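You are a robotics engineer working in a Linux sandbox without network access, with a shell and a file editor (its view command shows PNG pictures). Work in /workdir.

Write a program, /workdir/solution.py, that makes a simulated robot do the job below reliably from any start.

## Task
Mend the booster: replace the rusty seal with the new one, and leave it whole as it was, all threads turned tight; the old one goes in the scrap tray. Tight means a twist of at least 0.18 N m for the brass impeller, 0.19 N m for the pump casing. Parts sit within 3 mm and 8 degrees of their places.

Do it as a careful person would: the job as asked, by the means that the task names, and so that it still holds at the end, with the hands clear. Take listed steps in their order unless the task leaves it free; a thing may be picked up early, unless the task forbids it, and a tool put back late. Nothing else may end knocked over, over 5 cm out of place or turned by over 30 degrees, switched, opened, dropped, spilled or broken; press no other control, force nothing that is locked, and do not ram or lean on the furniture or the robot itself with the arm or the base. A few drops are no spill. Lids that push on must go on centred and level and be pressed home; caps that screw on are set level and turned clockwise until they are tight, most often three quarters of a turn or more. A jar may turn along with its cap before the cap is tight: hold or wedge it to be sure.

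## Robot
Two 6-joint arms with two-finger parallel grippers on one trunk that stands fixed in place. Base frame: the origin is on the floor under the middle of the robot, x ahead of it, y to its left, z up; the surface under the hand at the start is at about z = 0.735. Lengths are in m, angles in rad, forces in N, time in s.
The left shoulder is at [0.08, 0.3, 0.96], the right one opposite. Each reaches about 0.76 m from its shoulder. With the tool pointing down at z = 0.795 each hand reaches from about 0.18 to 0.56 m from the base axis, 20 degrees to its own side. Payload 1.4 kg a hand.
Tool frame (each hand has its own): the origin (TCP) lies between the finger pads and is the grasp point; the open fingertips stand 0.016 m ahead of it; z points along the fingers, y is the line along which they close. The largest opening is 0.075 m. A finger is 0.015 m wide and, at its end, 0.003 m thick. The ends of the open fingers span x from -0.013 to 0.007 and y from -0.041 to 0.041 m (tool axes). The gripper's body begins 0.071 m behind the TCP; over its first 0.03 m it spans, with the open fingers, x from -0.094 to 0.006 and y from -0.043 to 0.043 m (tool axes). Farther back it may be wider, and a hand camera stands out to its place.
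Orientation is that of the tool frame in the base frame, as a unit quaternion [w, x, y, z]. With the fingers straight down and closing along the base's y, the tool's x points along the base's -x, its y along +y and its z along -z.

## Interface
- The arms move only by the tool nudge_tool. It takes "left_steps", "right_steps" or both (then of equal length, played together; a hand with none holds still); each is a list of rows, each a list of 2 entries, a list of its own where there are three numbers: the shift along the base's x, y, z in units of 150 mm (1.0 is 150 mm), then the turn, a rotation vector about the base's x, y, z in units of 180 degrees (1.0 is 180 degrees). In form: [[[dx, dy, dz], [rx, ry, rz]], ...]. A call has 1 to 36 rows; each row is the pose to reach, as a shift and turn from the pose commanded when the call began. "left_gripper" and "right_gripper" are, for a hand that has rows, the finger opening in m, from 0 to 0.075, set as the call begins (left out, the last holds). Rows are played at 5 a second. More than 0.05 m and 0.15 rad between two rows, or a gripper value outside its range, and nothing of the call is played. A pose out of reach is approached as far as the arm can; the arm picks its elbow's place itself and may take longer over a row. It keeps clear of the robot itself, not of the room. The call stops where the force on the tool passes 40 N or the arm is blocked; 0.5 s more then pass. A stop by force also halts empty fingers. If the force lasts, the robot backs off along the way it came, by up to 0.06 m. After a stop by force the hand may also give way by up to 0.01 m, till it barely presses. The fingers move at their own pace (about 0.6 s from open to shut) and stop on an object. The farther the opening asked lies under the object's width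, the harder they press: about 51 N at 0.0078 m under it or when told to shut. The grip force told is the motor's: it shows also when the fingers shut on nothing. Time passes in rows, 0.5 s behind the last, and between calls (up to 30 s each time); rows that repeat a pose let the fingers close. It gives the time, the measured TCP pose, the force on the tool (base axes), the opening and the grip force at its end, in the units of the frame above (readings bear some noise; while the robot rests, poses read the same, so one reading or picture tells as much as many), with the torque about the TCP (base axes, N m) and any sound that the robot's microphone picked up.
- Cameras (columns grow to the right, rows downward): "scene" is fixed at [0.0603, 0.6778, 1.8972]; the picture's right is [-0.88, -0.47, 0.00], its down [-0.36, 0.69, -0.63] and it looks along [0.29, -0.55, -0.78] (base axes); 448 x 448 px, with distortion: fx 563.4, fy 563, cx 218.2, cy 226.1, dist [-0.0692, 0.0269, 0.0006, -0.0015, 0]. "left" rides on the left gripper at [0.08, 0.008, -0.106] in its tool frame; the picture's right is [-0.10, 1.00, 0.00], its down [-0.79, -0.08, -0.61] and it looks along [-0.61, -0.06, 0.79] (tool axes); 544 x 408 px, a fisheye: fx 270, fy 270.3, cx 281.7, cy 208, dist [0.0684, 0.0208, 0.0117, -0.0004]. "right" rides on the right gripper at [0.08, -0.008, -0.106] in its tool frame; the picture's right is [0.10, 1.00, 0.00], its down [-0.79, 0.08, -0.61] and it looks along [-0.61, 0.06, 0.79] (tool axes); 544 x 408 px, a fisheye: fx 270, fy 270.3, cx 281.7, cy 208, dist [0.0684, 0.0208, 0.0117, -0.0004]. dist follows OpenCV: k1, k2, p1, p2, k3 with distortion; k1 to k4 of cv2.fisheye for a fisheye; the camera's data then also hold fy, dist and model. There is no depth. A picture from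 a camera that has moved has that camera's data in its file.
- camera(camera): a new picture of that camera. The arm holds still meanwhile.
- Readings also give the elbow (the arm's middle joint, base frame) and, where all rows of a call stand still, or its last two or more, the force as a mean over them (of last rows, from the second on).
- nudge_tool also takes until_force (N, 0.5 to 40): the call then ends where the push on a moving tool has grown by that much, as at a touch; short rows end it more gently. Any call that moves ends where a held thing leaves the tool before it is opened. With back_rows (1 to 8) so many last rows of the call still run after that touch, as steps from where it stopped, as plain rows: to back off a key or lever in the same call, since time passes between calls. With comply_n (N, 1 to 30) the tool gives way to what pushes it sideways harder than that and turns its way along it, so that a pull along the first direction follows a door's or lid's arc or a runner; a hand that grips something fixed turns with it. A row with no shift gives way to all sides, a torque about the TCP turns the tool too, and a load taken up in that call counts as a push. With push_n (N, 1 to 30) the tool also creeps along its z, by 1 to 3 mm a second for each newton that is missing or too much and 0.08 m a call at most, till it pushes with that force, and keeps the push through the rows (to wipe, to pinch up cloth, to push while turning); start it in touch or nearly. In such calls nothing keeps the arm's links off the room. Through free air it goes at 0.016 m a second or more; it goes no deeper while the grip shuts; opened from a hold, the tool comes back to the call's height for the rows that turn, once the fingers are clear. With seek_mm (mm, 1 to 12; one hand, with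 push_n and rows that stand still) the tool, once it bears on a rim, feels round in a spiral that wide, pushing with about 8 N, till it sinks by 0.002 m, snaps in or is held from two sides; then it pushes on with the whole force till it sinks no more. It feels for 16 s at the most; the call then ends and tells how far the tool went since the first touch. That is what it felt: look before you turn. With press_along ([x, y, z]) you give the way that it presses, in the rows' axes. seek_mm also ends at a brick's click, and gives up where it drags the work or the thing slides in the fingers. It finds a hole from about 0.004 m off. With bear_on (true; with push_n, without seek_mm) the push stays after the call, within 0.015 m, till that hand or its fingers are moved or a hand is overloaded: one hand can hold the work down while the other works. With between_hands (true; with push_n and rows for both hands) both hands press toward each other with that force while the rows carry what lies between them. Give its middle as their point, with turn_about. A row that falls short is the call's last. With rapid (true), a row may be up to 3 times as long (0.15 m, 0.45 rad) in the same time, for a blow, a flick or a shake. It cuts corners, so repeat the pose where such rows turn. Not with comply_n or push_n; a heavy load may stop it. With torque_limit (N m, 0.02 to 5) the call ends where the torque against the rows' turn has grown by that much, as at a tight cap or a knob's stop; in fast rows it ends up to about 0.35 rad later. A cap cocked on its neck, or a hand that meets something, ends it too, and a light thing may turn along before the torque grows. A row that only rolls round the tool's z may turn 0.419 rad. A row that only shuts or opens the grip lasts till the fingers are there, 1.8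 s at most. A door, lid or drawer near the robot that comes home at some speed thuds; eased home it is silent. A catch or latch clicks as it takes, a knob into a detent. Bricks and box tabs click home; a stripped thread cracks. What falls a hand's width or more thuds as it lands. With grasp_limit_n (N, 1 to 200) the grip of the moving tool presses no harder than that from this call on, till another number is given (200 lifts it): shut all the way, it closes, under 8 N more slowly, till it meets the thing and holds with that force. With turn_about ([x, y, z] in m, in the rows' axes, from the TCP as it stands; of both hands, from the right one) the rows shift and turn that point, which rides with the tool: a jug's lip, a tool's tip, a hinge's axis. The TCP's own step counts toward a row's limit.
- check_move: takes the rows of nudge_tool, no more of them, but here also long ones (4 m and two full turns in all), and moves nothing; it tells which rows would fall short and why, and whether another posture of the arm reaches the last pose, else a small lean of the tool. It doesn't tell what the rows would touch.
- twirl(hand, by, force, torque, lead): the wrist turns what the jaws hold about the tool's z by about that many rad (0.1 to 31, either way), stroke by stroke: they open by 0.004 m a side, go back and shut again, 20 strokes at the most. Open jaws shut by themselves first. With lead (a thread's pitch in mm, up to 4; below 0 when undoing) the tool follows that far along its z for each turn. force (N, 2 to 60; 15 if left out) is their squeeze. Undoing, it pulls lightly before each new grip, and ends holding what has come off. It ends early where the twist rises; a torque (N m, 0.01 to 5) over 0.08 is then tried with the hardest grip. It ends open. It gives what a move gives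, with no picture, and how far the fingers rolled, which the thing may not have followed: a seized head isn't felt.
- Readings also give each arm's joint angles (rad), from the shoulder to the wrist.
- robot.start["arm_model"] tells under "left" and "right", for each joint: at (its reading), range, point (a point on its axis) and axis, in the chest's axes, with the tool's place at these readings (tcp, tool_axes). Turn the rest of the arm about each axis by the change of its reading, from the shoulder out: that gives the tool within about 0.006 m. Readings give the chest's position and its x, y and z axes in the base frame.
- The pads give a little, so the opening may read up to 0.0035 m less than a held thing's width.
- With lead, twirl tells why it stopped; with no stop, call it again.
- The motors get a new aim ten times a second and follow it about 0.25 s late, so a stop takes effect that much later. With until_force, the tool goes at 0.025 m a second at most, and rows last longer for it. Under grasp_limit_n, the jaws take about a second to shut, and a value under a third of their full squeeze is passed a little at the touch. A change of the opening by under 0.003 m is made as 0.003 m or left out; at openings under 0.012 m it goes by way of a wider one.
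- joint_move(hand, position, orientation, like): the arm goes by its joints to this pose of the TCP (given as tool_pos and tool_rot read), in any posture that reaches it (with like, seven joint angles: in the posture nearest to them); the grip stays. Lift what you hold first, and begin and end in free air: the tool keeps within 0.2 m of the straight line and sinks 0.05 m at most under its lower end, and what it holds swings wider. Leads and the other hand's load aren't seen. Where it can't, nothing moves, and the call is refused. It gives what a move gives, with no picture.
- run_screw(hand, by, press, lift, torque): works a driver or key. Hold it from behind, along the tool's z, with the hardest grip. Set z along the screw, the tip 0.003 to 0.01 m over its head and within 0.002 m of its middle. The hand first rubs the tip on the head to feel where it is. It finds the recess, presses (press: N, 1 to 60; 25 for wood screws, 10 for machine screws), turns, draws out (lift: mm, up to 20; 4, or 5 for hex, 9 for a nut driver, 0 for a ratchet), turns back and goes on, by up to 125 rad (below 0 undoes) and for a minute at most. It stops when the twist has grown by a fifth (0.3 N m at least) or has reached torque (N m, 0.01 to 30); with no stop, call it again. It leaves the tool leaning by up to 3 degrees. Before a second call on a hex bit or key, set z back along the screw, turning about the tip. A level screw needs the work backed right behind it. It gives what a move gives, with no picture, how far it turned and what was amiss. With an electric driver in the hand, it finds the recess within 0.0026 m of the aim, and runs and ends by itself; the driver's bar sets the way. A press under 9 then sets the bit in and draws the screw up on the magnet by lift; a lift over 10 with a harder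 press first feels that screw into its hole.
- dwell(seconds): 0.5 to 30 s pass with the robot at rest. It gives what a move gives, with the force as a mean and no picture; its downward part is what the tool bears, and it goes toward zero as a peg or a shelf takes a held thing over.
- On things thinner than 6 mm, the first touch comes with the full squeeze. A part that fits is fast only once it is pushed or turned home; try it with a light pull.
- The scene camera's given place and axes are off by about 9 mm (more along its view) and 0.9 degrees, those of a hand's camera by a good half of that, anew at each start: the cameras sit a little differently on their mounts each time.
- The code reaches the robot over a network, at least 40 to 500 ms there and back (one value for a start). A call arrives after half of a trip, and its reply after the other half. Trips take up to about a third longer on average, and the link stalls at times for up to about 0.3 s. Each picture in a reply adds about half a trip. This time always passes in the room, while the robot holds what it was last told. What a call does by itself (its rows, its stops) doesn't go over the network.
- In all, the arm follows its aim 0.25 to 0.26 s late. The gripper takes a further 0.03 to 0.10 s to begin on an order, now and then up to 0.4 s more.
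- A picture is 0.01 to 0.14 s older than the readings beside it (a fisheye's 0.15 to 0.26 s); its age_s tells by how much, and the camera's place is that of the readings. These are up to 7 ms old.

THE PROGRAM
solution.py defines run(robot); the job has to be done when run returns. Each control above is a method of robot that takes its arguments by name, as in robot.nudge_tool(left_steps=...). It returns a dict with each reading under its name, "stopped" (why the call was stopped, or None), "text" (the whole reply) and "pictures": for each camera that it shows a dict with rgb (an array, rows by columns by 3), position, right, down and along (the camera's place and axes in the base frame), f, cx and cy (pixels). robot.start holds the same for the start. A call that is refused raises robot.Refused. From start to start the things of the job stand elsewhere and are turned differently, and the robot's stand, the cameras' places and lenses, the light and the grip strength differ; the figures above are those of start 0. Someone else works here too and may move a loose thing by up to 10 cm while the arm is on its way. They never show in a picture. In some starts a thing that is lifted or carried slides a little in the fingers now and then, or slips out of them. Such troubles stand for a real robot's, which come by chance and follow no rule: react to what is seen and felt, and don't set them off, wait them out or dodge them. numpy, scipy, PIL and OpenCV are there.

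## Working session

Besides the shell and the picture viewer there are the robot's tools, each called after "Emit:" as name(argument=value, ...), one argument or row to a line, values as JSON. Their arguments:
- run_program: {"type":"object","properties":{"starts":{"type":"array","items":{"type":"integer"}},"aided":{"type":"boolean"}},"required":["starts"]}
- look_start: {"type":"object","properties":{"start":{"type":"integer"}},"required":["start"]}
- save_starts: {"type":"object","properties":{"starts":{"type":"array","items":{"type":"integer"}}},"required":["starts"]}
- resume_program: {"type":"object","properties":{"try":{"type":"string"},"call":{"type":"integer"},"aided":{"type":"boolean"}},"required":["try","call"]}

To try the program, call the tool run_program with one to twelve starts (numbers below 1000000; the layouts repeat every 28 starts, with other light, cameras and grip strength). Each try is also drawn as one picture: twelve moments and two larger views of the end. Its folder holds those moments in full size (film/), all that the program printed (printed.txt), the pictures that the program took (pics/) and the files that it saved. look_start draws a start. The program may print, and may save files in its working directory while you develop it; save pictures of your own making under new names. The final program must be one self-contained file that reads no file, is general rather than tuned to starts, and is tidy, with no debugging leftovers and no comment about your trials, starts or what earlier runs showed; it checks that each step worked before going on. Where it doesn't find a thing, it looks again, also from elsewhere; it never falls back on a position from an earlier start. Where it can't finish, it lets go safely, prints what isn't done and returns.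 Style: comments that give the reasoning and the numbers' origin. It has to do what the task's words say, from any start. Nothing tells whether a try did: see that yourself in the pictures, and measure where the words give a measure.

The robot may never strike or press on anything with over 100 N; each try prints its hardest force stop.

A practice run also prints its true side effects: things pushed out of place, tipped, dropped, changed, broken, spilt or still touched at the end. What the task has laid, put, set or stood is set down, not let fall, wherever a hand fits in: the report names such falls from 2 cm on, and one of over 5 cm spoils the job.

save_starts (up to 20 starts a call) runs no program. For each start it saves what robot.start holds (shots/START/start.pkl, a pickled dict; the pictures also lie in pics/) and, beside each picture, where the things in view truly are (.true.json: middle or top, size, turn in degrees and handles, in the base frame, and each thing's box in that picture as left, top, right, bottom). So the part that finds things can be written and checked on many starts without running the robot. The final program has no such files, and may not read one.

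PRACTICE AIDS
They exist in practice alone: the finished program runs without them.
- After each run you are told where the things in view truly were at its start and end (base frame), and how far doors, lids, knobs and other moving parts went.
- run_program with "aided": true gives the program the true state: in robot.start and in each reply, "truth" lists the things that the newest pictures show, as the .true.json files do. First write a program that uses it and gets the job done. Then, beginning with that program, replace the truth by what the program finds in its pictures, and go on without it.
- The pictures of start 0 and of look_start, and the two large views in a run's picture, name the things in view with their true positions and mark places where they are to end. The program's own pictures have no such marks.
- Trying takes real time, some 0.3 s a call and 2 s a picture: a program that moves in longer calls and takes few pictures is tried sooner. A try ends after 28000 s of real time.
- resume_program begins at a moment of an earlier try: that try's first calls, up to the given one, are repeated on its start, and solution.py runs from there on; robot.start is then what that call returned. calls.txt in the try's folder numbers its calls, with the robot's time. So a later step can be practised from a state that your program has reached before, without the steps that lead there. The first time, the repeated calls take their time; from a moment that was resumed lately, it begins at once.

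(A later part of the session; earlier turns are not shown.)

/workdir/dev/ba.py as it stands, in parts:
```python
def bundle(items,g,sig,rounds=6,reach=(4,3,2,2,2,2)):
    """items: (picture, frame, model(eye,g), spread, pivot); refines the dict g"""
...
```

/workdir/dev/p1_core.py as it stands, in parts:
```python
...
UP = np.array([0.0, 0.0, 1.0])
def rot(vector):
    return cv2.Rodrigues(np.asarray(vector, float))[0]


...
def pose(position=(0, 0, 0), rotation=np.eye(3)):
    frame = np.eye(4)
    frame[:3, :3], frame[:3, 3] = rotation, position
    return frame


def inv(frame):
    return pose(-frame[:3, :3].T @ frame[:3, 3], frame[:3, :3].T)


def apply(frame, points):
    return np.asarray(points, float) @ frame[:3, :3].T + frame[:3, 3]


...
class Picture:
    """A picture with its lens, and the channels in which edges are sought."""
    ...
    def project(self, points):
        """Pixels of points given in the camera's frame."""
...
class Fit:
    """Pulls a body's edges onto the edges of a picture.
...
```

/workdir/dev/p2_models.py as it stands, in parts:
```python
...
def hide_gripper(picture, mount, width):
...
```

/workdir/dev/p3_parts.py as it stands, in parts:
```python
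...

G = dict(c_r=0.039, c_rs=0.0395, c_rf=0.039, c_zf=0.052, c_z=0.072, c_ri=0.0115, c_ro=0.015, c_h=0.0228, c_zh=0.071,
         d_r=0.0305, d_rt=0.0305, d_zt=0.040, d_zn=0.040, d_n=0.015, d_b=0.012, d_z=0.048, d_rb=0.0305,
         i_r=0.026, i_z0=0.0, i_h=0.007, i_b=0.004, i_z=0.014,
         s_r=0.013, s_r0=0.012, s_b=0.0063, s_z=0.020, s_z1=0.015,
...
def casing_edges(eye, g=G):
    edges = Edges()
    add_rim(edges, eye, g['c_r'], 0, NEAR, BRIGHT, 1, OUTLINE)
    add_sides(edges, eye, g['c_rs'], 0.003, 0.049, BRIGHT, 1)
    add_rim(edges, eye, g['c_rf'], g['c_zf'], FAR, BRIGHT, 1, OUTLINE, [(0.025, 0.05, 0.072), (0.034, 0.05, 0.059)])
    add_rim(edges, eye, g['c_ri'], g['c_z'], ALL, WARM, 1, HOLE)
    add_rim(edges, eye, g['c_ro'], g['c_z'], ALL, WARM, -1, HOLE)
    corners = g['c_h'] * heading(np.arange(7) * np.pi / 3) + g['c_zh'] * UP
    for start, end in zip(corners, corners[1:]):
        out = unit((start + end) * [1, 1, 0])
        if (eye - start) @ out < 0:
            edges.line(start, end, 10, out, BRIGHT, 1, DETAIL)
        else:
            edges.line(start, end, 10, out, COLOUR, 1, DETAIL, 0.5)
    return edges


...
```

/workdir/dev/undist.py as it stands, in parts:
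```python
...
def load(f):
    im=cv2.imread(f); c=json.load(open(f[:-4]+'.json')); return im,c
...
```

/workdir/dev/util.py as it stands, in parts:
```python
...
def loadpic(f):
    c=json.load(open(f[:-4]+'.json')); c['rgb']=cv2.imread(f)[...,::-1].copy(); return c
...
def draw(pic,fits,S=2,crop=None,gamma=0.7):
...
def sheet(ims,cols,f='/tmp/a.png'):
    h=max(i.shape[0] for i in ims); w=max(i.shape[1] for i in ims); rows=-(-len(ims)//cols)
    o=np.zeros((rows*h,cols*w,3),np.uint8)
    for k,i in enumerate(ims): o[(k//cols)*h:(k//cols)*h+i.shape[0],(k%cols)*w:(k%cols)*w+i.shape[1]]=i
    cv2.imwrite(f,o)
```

```bash
cd /workdir; python3 /tmp/cache.py | sed 's/runs.//;s/_start0.pics//;s/_left.png//;s/_right.png/R/' | paste - - ; grep -h "^left" runs/007_start0/printed.txt runs/009_start0/printed.txt | sed 's/.* w //'; grep -h "new seal" runs/010_start0/printed.txt | head -3| sed 's/.* w //'
```

```text
007/002 casing pump 0.96 [-0.0665  0.0406  0.9708]	007/005 casing pump 0.98 [-0.0056  0.0008  0.9549]
007/007 casing pump 0.94 [-0.0004  0.0053  0.9583]	007/010 casing pump 0.94 [-0.0005  0.0054  0.9527]
007/018 casing pump 0.92 [0.0004 0.0036 0.9183]	007/064 casing held 0.93 [-0.0053  0.0054  0.9313]
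007/066 casing held 0.85 [-0.0058  0.005   0.9766]	007/069 casing held 0.85 [0.0631 0.3024 0.9786]
007/071 casing held 0.85 [0.0636 0.3006 0.8398]	007/074 casing held 0.91 [0.0643 0.3009 0.822 ]
013/529 casing board 0.89 [0.0649 0.2967 0.85  ]	013/531 casing board 0.89 [0.0638 0.299  0.8456]
013/533 casing board 0.89 [0.0626 0.2991 0.8444]	013/535 casing board 0.83 [0.0643 0.2989 0.8255]
013/537 casing board 0.81 [0.0622 0.2992 0.8203]	014/545 casing held 0.84 [0.0569 0.3024 0.9788]
014/547 casing held 0.85 [-0.0035  0.0055  0.9819]	014/549 casing held 0.87 [-0.0044  0.0054  0.9683]
014/554 casing held 0.86 [-0.0073  0.0021  0.9668]	014/556 casing held 0.88 [-0.0074  0.0022  0.9537]
014/558 casing held 0.88 [-0.0067  0.0019  0.9446]	014/560 casing held 0.9 [-0.0071  0.0024  0.9345]
007/081 diffuser pump 0.93 [-0.0007  0.0047  0.9337]	007/083 diffuser pump 0.91 [-0.0321 -0.0021  0.923 ]
007/086 diffuser pump 0.96 [-0.0052  0.0329  0.9286]	007/088 diffuser pump 0.94 [-0.0747  0.0614  0.9016]
007/093 diffuser pump 0.94 [ 0.0418 -0.0382  0.948 ]	007/095 diffuser pump 0.93 [-0.0071  0.0077  0.9383]
007/098 diffuser pump 0.94 [-0.0051  0.0012  0.8897]	007/101 diffuser held 0.93 [-0.0046  0.0031  0.8947]
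007/103 diffuser held 0.91 [-0.0046  0.003   0.9091]	007/106 diffuser held 0.89 [-0.0057  0.0039  0.924 ]
007/109 diffuser held 0.92 [0.0621 0.1702 0.9452]	007/111 diffuser held 0.77 [0.0662 0.1713 0.8155]
007/114 diffuser held 0.81 [0.0665 0.1743 0.7956]	013/483 diffuser board 0.92 [-0.007   0.0009  0.9252]
013/485 diffuser board 0.96 [0.0664 0.1706 0.9216]	013/487 diffuser board 0.86 [0.0693 0.1707 0.8253]
013/489 diffuser board 0.87 [0.0668 0.1714 0.82  ]	013/491 diffuser board 0.86 [0.0669 0.1708 0.8191]
013/493 diffuser board 0.81 [0.0684 0.1719 0.7928]	013/495 diffuser board 0.78 [0.0661 0.1743 0.7871]
013/497 diffuser board 0.79 [0.0674 0.1726 0.7852]	013/501 diffuser held 0.77 [0.0645 0.1725 0.8095]
013/504 diffuser held 0.92 [0.063  0.1706 0.9267]	013/506 diffuser held 0.88 [-0.0032  0.006   0.9334]
013/508 diffuser held 0.89 [-0.0017  0.0033  0.918 ]	013/510 diffuser held 0.9 [-0.0021  0.0032  0.9134]
013/512 diffuser held 0.9 [-0.0039  0.0023  0.9136]	013/514 diffuser held 0.9 [-0.0036  0.0018  0.9073]
013/516 diffuser held 0.9 [-0.0026  0.001   0.901 ]	013/518 diffuser held 0.92 [-0.0028  0.0012  0.8897]
013/525 diffuser pump 0.93 [-0.0023  0.0014  0.9027]	007/120 impeller pump 0.94 [-0.0039  0.0042  0.9179]
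007/123 impeller pump 0.92 [-0.0343 -0.0029  0.9075]	007/125 impeller pump 0.95 [-0.0078  0.0327  0.9124]
007/127 impeller pump 0.89 [-0.0756  0.0608  0.8854]	007/132 impeller pump 0.93 [ 0.0026 -0.01    0.909 ]
007/134 impeller pump 0.93 [-0.0006  0.0056  0.9183]	011/363 impeller board 0.92 [-0.0266  0.1157  0.905 ]
011/365 impeller board 0.72 [-0.0228  0.1194  0.7818]	011/367 impeller board 0.72 [-0.0244  0.1213  0.7799]
011/369 impeller board 0.72 [-0.0256  0.1232  0.7793]	011/372 impeller board 0.72 [-0.0223  0.1205  0.7671]
011/374 impeller board 0.72 [-0.0244  0.1217  0.7654]	011/376 impeller board 0.69 [-0.0267  0.122   0.7656]
011/378 impeller board 0.61 [-0.0301  0.1249  0.7696]	011/382 impeller held 0.85 [-0.0312  0.1221  0.8985]
011/384 impeller held 0.84 [-0.0048 -0.0002  0.9003]	011/386 impeller held 0.86 [-0.006  -0.0006  0.8884]
011/388 impeller held 0.86 [-0.0067 -0.0018  0.8893]	011/390 impeller held 0.86 [-0.0065 -0.0022  0.8949]
011/392 impeller held 0.86 [-0.0061 -0.0024  0.8929]	011/394 impeller held 0.94 [-0.0042  0.0037  0.8815]
009/261R old pump 0.94 [-0.0042 -0.0007  0.9168]	009/263R old pump 0.91 [-0.0058 -0.0331  0.9045]
009/265R old pump 0.91 [-0.0356  0.0001  0.905 ]	009/267R old pump 0.88 [-0.0779 -0.0591  0.8839]
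009/272R old pump 0.94 [ 0.0043 -0.0036  0.9082]	009/274R old pump 0.95 [-0.0071 -0.0007  0.9121]
009/276R old pump 0.9 [-0.0033 -0.0008  0.8904]	009/285R old held 0.89 [-0.0028 -0.0024  0.8732]
009/287R old held 0.89 [-0.0028 -0.0025  0.8797]	009/289R old held 0.89 [-0.0045 -0.0038  0.8858]
009/292R old held 0.89 [-0.0045 -0.0039  0.8916]	009/294R old held 0.9 [-0.0048 -0.0042  0.897 ]
010/315 new board 0.71 [-0.0355  0.1932  0.7812]	010/317 new board 0.72 [-0.0397  0.1943  0.7792]
010/319 new board 0.71 [-0.0392  0.1941  0.7797]	010/321 new board 0.69 [-0.0364  0.1919  0.7688]
010/323 new board 0.68 [-0.0392  0.1931  0.7679]	010/325 new board 0.69 [-0.0404  0.1942  0.7678]
010/329 new held 0.77 [-0.0415  0.1953  0.7943]	010/331 new held 0.88 [-0.0426  0.1958  0.9038]
010/333 new held 0.93 [-0.0011  0.0057  0.9069]	010/335 new held 0.92 [-0.0031  0.0036  0.9041]
010/337 new held 0.94 [-0.0059  0.0039  0.9052]	010/339 new held 0.92 [-0.0055  0.0036  0.9094]
010/342 new held 0.92 [-0.0052  0.0033  0.9083]	010/344 new held 0.93 [-0.0054  0.0034  0.9025]
010/346 new held 0.93 [-0.0054  0.0035  0.8976]	010/348 new held 0.93 [-0.0057  0.0036  0.893 ]
010/350 new held 0.93 [-0.0051  0.0033  0.8904]	010/352 new held 0.93 [-0.0049  0.0034  0.8827]
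011/358 new pump 0.93 [-0.0047  0.0038  0.8705]	
0.0647 0.1  pump casing [0.499, 0.299, 0.783] y-31.0 t0
0.075 0.0  white diffuser [0.503, 0.169, 0.771] y-71.0 t0
0.07 0.0  brass impeller [0.411, 0.12, 0.754] y-115.0 t0
0.0462 0.0  new seal [0.398, 0.193, 0.757] y146.0 t0
0.0252 30.9  new seal [0.398, 0.192, 0.757] y146.0 t0
0.0244 29.9  new seal [0.396, 0.193, 0.771] y153.0 t0
```

```bash
cd /workdir; cat > /tmp/pm.py <<'E'
exec(open('/workdir/dev/env.py').read())
L=pickle.load(open('/tmp/L.pkl','rb'))
MOD=dict(casing=casing_edges,diffuser=diffuser_edges,impeller=impeller_edges,new=new_seal_edges,old=old_seal_edges)
Z0=dict(casing=.840,diffuser=.839,impeller=.859,new=.839,old=.839); GZ=dict(casing=.068,diffuser=.035,impeller=.012,new=.017,old=.018)
BXY=dict(casing=(.067,.299),diffuser=(.071,.169),impeller=(-.021,.12),new=(-.034,.193)); H=dict(casing=.072,diffuser=.048,impeller=.014,new=.02,old=.02)
GRASP=np.array([-0.002,0,0.007])
def item(l):
    p=Picture(loadpic(l['f'])); hide_gripper(p,l['M'],l['w']); part=l['part']
    tool=inv(l['frame'])@inv(l['M'])
    if l['mode']=='pump': F=pose([0,0,Z0[part]]); sp=[.0002]*3+[.002,.002,.002]
    elif l['mode']=='board':
        yaw=np.radians(-31+90) if part=='casing' else 0
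        F=pose([*BXY[part],.747],rot(UP*yaw)); sp=[.002,.002,.001,.002,.002,.05]
    else:
        yaw=np.arctan2(tool[1,1],tool[0,1])-np.pi/2
        F=pose(apply(tool,GRASP)-UP*GZ[part],rot(UP*yaw)); sp=[.003,.001,.003,.02,.06,.02]
    return p,l['frame']@F,MOD[part],sp,(0,0,GZ[part]),F
def show(part,sel=None,g=None,reach=(10,7,5,3,2,2),n=12):
    ims=[]; ls=[l for l in L if l['part']==part]
    idx=sel if sel is not None else np.linspace(0,len(ls)-1,n).round().astype(int)
    for k in idx:
        l=ls[k]; p,F,m,sp,piv,W=item(l)
        f=Fit(p,F,lambda e:m(e,g or G),sp,reach,piv)
        P=inv(l['frame'])@f.frame
        c=p.project(apply(f.frame,[0,0,H[part]/2])).astype(int); r=int(dict(casing=.06,diffuser=.045,impeller=.033,new=.022,old=.022)[part]*270/np.linalg.norm(f.frame[:3,3]+f.frame[:3,2]*H[part]/2))
        S=max(2,int(round(190/r)))
        x0,y0=max(c[0]-r,0),max(c[1]-r,0)
        im=cv2.resize(draw(p,[f],S,(x0,y0,x0+2*r,y0+2*r)),(400,400)); cv2.putText(im,f"{l['f'][5:8]}/{l['f'][21:24]} {l['mode']} {f.share:.2f}",(5,15),0,.5,(0,255,255)); ims.append(im)
        print(k,l['f'][5:8],l['f'][21:24],l['mode'],round(f.share,2),(P[:3,3]*1000).round(1),np.degrees(P[:2,2]).round(1),'doubt',(f.doubt[:3]*1000).round(2),np.degrees(f.doubt[3:5]).round(1),{int(k):(round(float(a)),b) for k,(a,b) in f.groups.items()})
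    sheet(ims,4)
def ba(part,sig):
    items=[]
    for l in L:
        if l['part']==part:
            p,F,m,sp,piv,W=item(l)
            if l['mode']!='pump':
                f=Fit(p,F,lambda e:m(e,G),sp,(10,7,5,3,2,2),piv); F=f.frame
            items.append((p,F,m,sp,piv))
    return bundle(items,G,sig)[0]
E
cat > /tmp/s.py <<'E'
exec(open('/tmp/pm.py').read())
g=ba('casing',{k:.002 for k in G if k.startswith('c_')}); show('casing',g=g)
E
python3 /tmp/s.py
```

```text
share 0.776 0.5803946899361871 c_r=0.04078(0.07) c_rs=0.04109(0.04) c_rf=0.04034(0.05) c_zf=0.04772(0.13) c_z=0.07163(0.08) c_ri=0.01209(0.02) c_ro=0.01500(0.02) c_h=0.02351(0.04) c_zh=0.07123(0.09)
0 007 002 pump 0.76 [ -0.1  -0.  840. ] [-0.  -0.1] doubt [0.13 0.11 0.11] [0.1 0.1] {0: (68, 104), 1: (91, 101), 2: (43, 60)}
2 007 007 pump 0.67 [  0.3   0.1 840.1] [-0.1  0. ] doubt [0.05 0.12 0.12] [0.1 0.1] {0: (47, 104), 1: (90, 101), 2: (41, 60)}
4 007 018 pump 0.58 [ -0.1  -0.3 840.8] [ 0.1 -0. ] doubt [0.06 0.12 0.09] [0.1 0.1] {0: (53, 100), 1: (85, 101), 2: (15, 60)}
6 007 066 held 0.83 [ -3.3   1.4 901.9] [0.7 0.6] doubt [0.15 0.07 0.1 ] [0.1 0.1] {0: (81, 100), 1: (87, 101), 2: (27, 33)}
8 007 071 held 0.83 [ 68.1 299.4 765.1] [0.2 0.8] doubt [0.17 0.07 0.1 ] [0.1 0.2] {0: (87, 100), 1: (86, 101), 2: (21, 33)}
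10 013 529 board 0.83 [ 68.8 300.4 746.5] [-0.2  0.1] doubt [0.08 0.12 0.12] [0.1 0.1] {0: (88, 102), 1: (92, 101), 2: (37, 60)}
11 013 531 board 0.82 [ 68.8 300.1 746.4] [-0.2  0.1] doubt [0.08 0.12 0.12] [0.1 0.1] {0: (87, 102), 1: (89, 101), 2: (38, 60)}
13 013 535 board 0.84 [ 68.9 300.2 746.7] [-0.1  0.1] doubt [0.07 0.11 0.09] [0.1 0.1] {0: (88, 100), 1: (91, 101), 2: (40, 60)}
15 014 545 held 0.82 [ 62.1 301.1 905.6] [1.5 0.9] doubt [0.16 0.07 0.11] [0.1 0.1] {0: (85, 100), 1: (84, 101), 2: (23, 33)}
17 014 549 held 0.78 [  2.5   3.1 895.3] [-0.2 -0.3] doubt [0.18 0.07 0.11] [0.1 0.2] {0: (77, 100), 1: (86, 101), 2: (20, 33)}
19 014 556 held 0.79 [ -0.8  -1.1 880.8] [0.  0.5] doubt [0.17 0.07 0.1 ] [0.1 0.2] {0: (75, 100), 1: (88, 101), 2: (22, 33)}
21 014 560 held 0.72 [ -0.6  -0.9 861.5] [0.2 0.5] doubt [0.19 0.07 0.11] [0.1 0.2] {0: (59, 100), 1: (89, 101), 2: (21, 33)}
```

View /tmp/a.png

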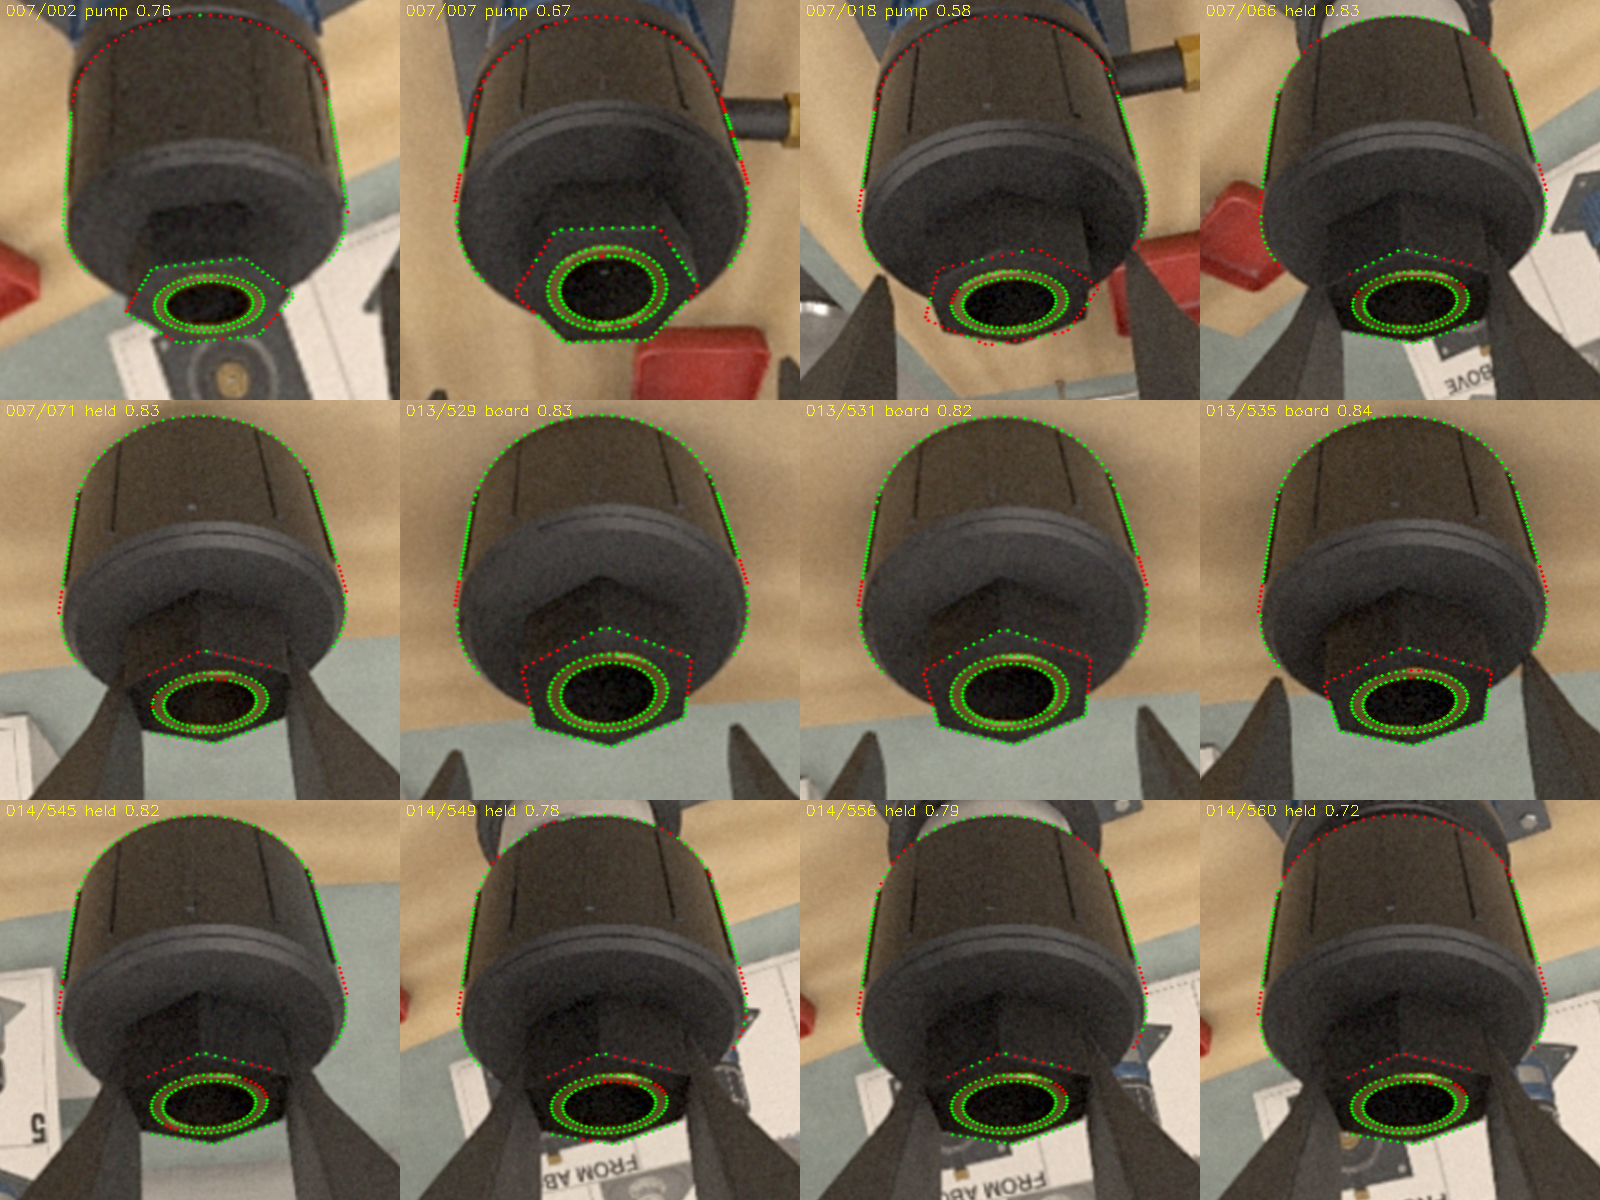

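```bash
cd /workdir; sed -i "s/add_sides(edges, eye, g\['c_rs'\], 0.003, 0.049/add_sides(edges, eye, g['c_rs'], 0.004, 0.038/; s/c_r=0.039, c_rs=0.0395, c_rf=0.039, c_zf=0.052, c_z=0.072, c_ri=0.0115, c_ro=0.015, c_h=0.0228, c_zh=0.071/c_r=0.0404, c_rs=0.041, c_rf=0.0403, c_zf=0.0475, c_z=0.0716, c_ri=0.012, c_ro=0.015, c_h=0.0234, c_zh=0.0712/" dev/p3_parts.py; cat > /tmp/s.py <<'E'
exec(open('/tmp/pm.py').read())
L[:]=[l for l in L if '007_start0/pics/018' not in l['f']]
g=ba('casing',{k:.002 for k in G if k.startswith('c_')})
g=ba('diffuser',{k:.002 for k in G if k.startswith('d_')}); show('diffuser',g=g)
E
python3 /tmp/s.py
```

```text
share 0.817 0.7034033506831648 c_r=0.04132(0.07) c_rs=0.04132(0.04) c_rf=0.04052(0.05) c_zf=0.04732(0.14) c_z=0.07141(0.08) c_ri=0.01211(0.02) c_ro=0.01503(0.02) c_h=0.02358(0.04) c_zh=0.07098(0.09)
share 0.84 0.6134643475817139 d_r=0.03061(0.02) d_rt=0.03044(0.04) d_zt=0.03933(0.07) d_zn=0.03871(0.08) d_n=0.01500(2.00) d_b=0.01204(0.02) d_z=0.04782(0.05) d_rb=0.03050(0.04)
0 007 081 pump 0.84 [ -0.1  -0.  838.8] [-0. -0.] doubt [0.09 0.08 0.12] [0.1 0.1] {0: (90, 113), 1: (46, 48), 2: (25, 31)}
3 007 088 pump 0.7 [ -0.1  -0.2 839.5] [0. 0.] doubt [0.16 0.14 0.08] [0.1 0.1] {0: (54, 97), 1: (38, 48), 2: (34, 35)}
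5 007 095 pump 0.81 [  0.    0.4 838.7] [0. 0.] doubt [0.1  0.09 0.12] [0.1 0.1] {0: (86, 114), 1: (45, 48), 2: (26, 32)}
8 007 103 held 0.9 [ -1.6   0.6 862.2] [ 0.2 -0.3] doubt [0.16 0.05 0.15] [0.1 0.2] {0: (67, 73), 1: (40, 48), 2: (22, 23)}
11 007 111 held 0.86 [ 70.2 169.7 768.7] [-0.1  0.2] doubt [0.16 0.06 0.15] [0.1 0.2] {0: (63, 73), 1: (40, 48), 2: (21, 23)}
14 013 485 board 0.9 [ 71.5 169.9 746.7] [ 0. -0.] doubt [0.19 0.09 0.34] [0.1 0.1] {0: (101, 114), 1: (47, 48), 2: (27, 32)}
16 013 489 board 0.87 [ 70.4 170.  747.5] [-0. -0.] doubt [0.14 0.07 0.15] [0.1 0.1] {0: (89, 107), 1: (46, 48), 2: (28, 31)}
19 013 495 board 0.83 [ 70.4 172.5 748.4] [0.1 0.1] doubt [0.14 0.07 0.1 ] [0.1 0.1] {0: (78, 96), 1: (44, 48), 2: (24, 31)}
22 013 504 held 0.83 [ 65.2 169.6 889.8] [ 1.  -0.4] doubt [0.18 0.06 0.15] [0.1 0.2] {0: (52, 59), 1: (36, 48), 2: (18, 20)}
25 013 510 held 0.86 [  0.2   1.  875.9] [ 0.8 -0.4] doubt [0.17 0.06 0.14] [0.2 0.2] {0: (53, 62), 1: (42, 48), 2: (17, 20)}
27 013 514 held 0.9 [ -1.2  -0.3 870. ] [ 0.6 -0.3] doubt [0.16 0.06 0.13] [0.2 0.2] {0: (53, 61), 1: (45, 48), 2: (18, 20)}
30 013 525 pump 0.78 [  0.   -0.6 839.3] [-0.  0.] doubt [0.1  0.08 0.1 ] [0.1 0.1] {0: (69, 103), 1: (45, 48), 2: (28, 31)}
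```

View /tmp/a.png

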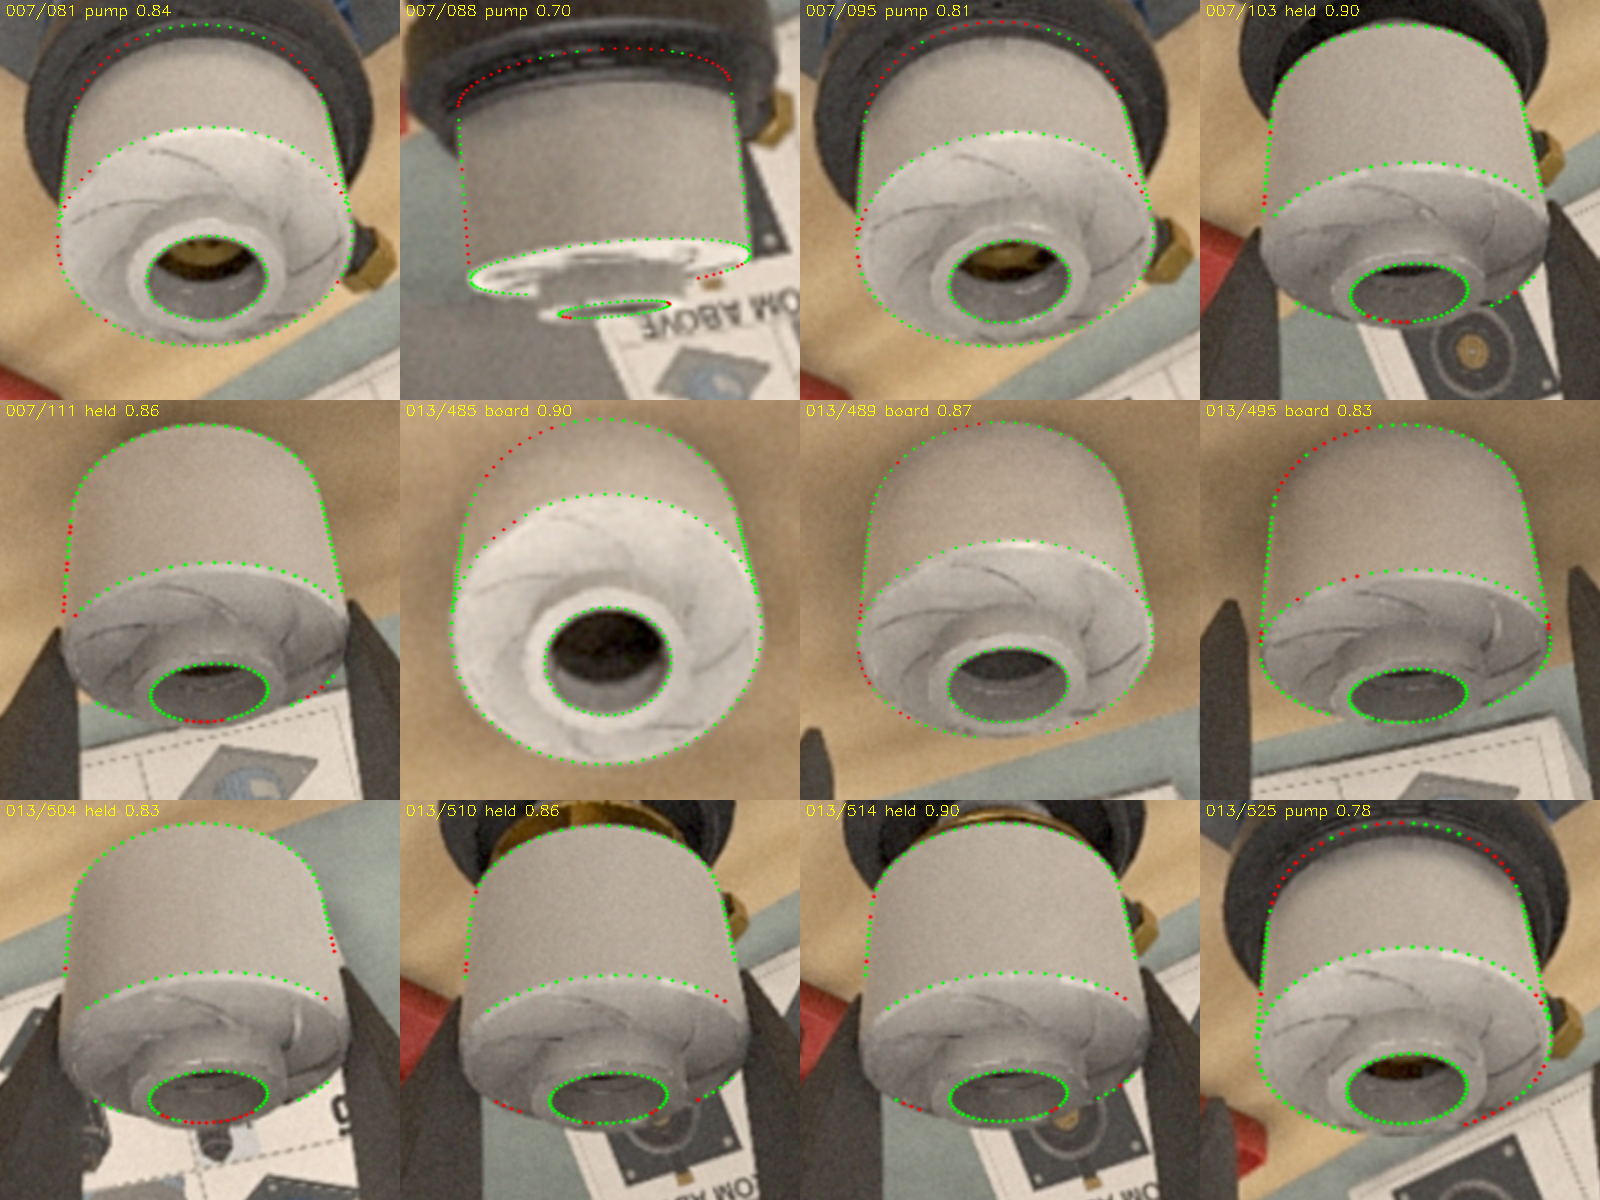

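```bash
cd /workdir; sed -i "s/c_r=0.0404, c_rs=0.041, c_rf=0.0403, c_zf=0.0475, c_z=0.0716/c_r=0.0412, c_rs=0.0412, c_rf=0.0404, c_zf=0.0474, c_z=0.0715/; s/d_rt=0.0305, d_zt=0.040, d_zn=0.040/d_rt=0.0305, d_zt=0.0393, d_zn=0.0387/; s/d_z=0.048/d_z=0.0478/" dev/p3_parts.py; cat > /tmp/s.py <<'E'
exec(open('/tmp/pm.py').read())
g=ba('impeller',{k:.002 for k in G if k.startswith('i_')}); show('impeller',g=g)
E
python3 /tmp/s.py
```

```text
share 0.754 0.3214793763965306 i_r=0.02597(0.05) i_z0=0.00011(0.13) i_h=0.00882(0.03) i_b=0.00445(0.02) i_z=0.01388(0.12)
0 007 120 pump 0.59 [ -0.    0.  858.9] [-0. -0.] doubt [0.12 0.11 0.16] [0.1 0.1] {0: (25, 30), 1: (16, 29), 2: (18, 41)}
2 007 125 pump 0.7 [  0.1   0.  859. ] [ 0. -0.] doubt [0.1  0.15 0.14] [0.1 0.1] {0: (27, 31), 1: (17, 29), 2: (27, 41)}
4 007 132 pump 0.62 [ -0.    0.3 859.1] [-0. -0.] doubt [0.11 0.11 0.17] [0.1 0.1] {0: (17, 29), 1: (20, 29), 2: (25, 41)}
5 007 134 pump 0.57 [  0.   -0.1 859. ] [ 0. -0.] doubt [0.11 0.11 0.16] [0.1 0.1] {0: (28, 30), 1: (14, 29), 2: (15, 41)}
7 011 365 board 0.88 [-21.4 121.1 747.4] [-0.  0.] doubt [0.28 0.1  0.26] [0.1 0.1] {0: (28, 30), 1: (28, 29), 2: (32, 41)}
9 011 369 board 0.86 [-21.2 121.  747.1] [-0.  0.] doubt [0.29 0.1  0.26] [0.1 0.1] {0: (26, 30), 1: (29, 29), 2: (31, 41)}
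11 011 374 board 0.92 [-21.8 121.2 747.5] [-0.  0.] doubt [0.28 0.1  0.22] [0.1 0.1] {0: (27, 30), 1: (27, 29), 2: (38, 41)}
13 011 378 board 0.88 [-24.2 123.9 750.5] [-0.  0.] doubt [0.31 0.11 0.25] [0.1 0.1] {0: (26, 30), 1: (27, 29), 2: (34, 41)}
15 011 384 held 0.77 [  1.1   1.8 881.6] [-1.3 -0.8] doubt [0.35 0.08 0.25] [0.7 0.7] {0: (25, 29), 1: (28, 29), 2: (24, 41)}
16 011 386 held 0.8 [ -0.5   1.3 869.8] [-0.5 -0.7] doubt [0.39 0.08 0.27] [0.7 0.7] {0: (24, 29), 1: (28, 29), 2: (27, 41)}
18 011 390 held 0.78 [ -0.8  -0.3 876.2] [-1.1 -0.5] doubt [0.36 0.08 0.25] [0.7 0.7] {0: (23, 29), 1: (28, 29), 2: (26, 41)}
20 011 394 held 0.7 [ -0.5   0.4 863.3] [ 0.2 -0.1] doubt [0.41 0.09 0.29] [0.8 0.8] {0: (23, 29), 1: (27, 29), 2: (20, 41)}
```

View /tmp/a.png

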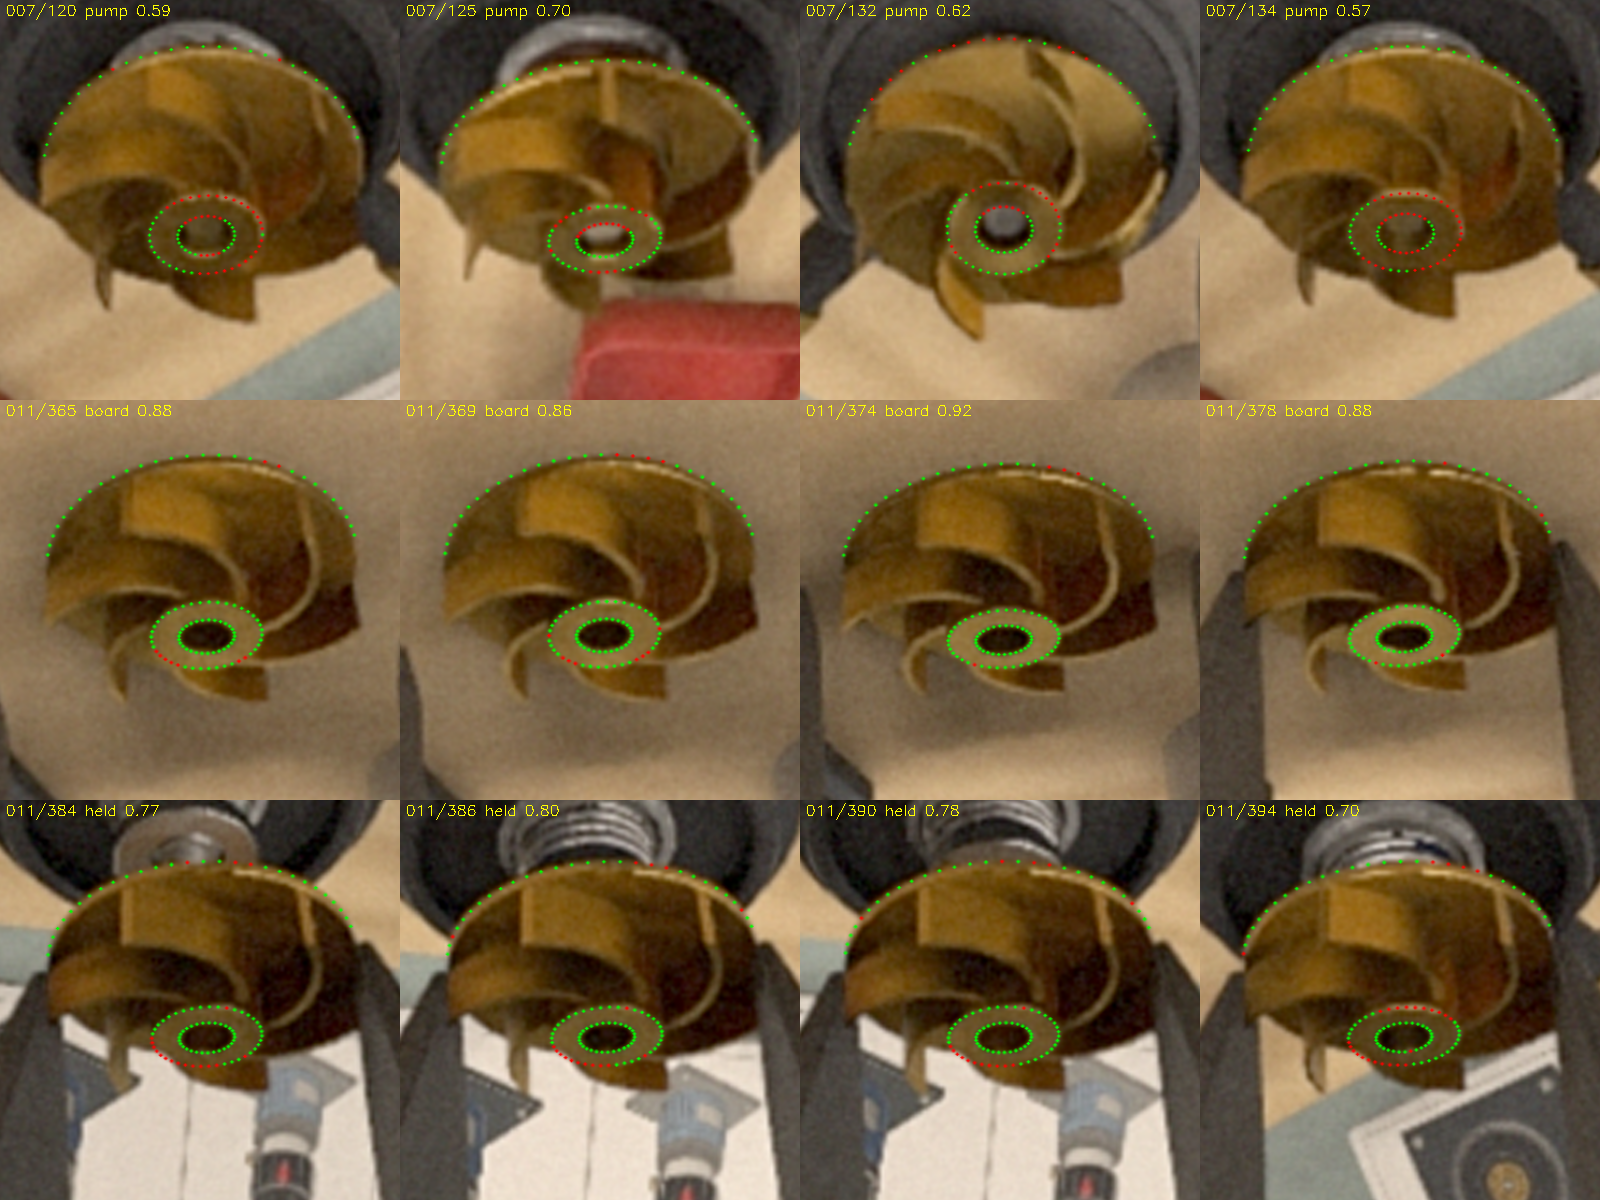

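```bash
cd /workdir; sed -i "s/i_h=0.007, i_b=0.004, i_z=0.014/i_h=0.0088, i_b=0.00445, i_z=0.0139/" dev/p3_parts.py; cat > /tmp/s.py <<'E'
exec(open('/tmp/pm.py').read())
g=ba('new',{k:.002 for k in G if k.startswith('s_')}); show('new',g=g,n=8); a=cv2.imread('/tmp/a.png')
g=ba('old',{k:.002 for k in G if k.startswith('o_')}); show('old',g=g,n=4); cv2.imwrite('/tmp/a.png',np.vstack([a,cv2.imread('/tmp/a.png')]))
E
python3 /tmp/s.py
```

```text
share 0.5 0.37177823195850124 s_r=0.01278(0.05) s_r0=0.01218(0.05) s_b=0.00659(0.04) s_z=0.02019(0.07) s_z1=0.01500(2.00)
0 010 315 board 0.54 [-35.3 193.9 747.3] [ 0. -0.] doubt [0.44 0.14 0.36] [0.1 0.1] {0: (18, 34), 1: (18, 35), 2: (29, 49)}
3 010 321 board 0.67 [-35.2 194.5 747.2] [0. 0.] doubt [0.46 0.12 0.28] [0.1 0.1] {0: (13, 34), 1: (25, 35), 2: (41, 49)}
5 010 325 board 0.63 [-35.4 194.1 747.3] [-0. -0.] doubt [0.56 0.16 0.33] [0.1 0.1] {0: (10, 34), 1: (26, 35), 2: (38, 49)}
8 010 333 held 0.4 [ -0.2   5.5 884.1] [ 6.5 -4.3] doubt [0.59 0.2  0.45] [0.8 0.6] {0: (22, 27), 1: (3, 35), 2: (9, 25)}
10 010 337 held 0.46 [ -5.4   3.8 882.7] [ 6.  -4.9] doubt [0.57 0.21 0.42] [0.8 0.6] {0: (22, 27), 1: (7, 35), 2: (11, 26)}
13 010 344 held 0.46 [ -4.3   2.6 879.3] [ 6.8 -4.2] doubt [0.56 0.18 0.42] [0.7 0.5] {0: (24, 28), 1: (4, 35), 2: (13, 26)}
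15 010 348 held 0.48 [ -4.8   3.  872.2] [ 1.5 -2.3] doubt [0.58 0.15 0.39] [0.6 0.5] {0: (17, 25), 1: (10, 35), 2: (14, 25)}
18 011 358 pump 0.37 [ -0.1   0.1 838.8] [-0.  0.] doubt [0.14 0.12 0.13] [0.1 0.1] {0: (17, 34), 1: (1, 35), 2: (26, 49)}
share 0.636 0.5165930789337829 o_r=0.01291(0.04) o_r0=0.01272(0.08) o_b=0.00626(0.05) o_z=0.01951(0.09)
0 009 261 pump 0.63 [  0.1   0.3 839.2] [-0. -0.] doubt [0.12 0.11 0.15] [0.1 0.1] {0: (49, 69), 1: (15, 34)}
4 009 272 pump 0.6 [  0.    0.2 839.1] [-0. -0.] doubt [0.1  0.11 0.17] [0.1 0.1] {0: (53, 69), 1: (10, 34)}
7 009 285 held 0.51 [  0.4  -0.1 851.8] [3.7 3. ] doubt [0.59 0.24 0.42] [1.  1.1] {0: (19, 35), 1: (16, 34)}
11 009 294 held 0.72 [ -3.3  -2.8 872.9] [-1.2 -0.4] doubt [0.49 0.1  0.34] [0.5 0.5] {0: (31, 39), 1: (22, 34)}
```

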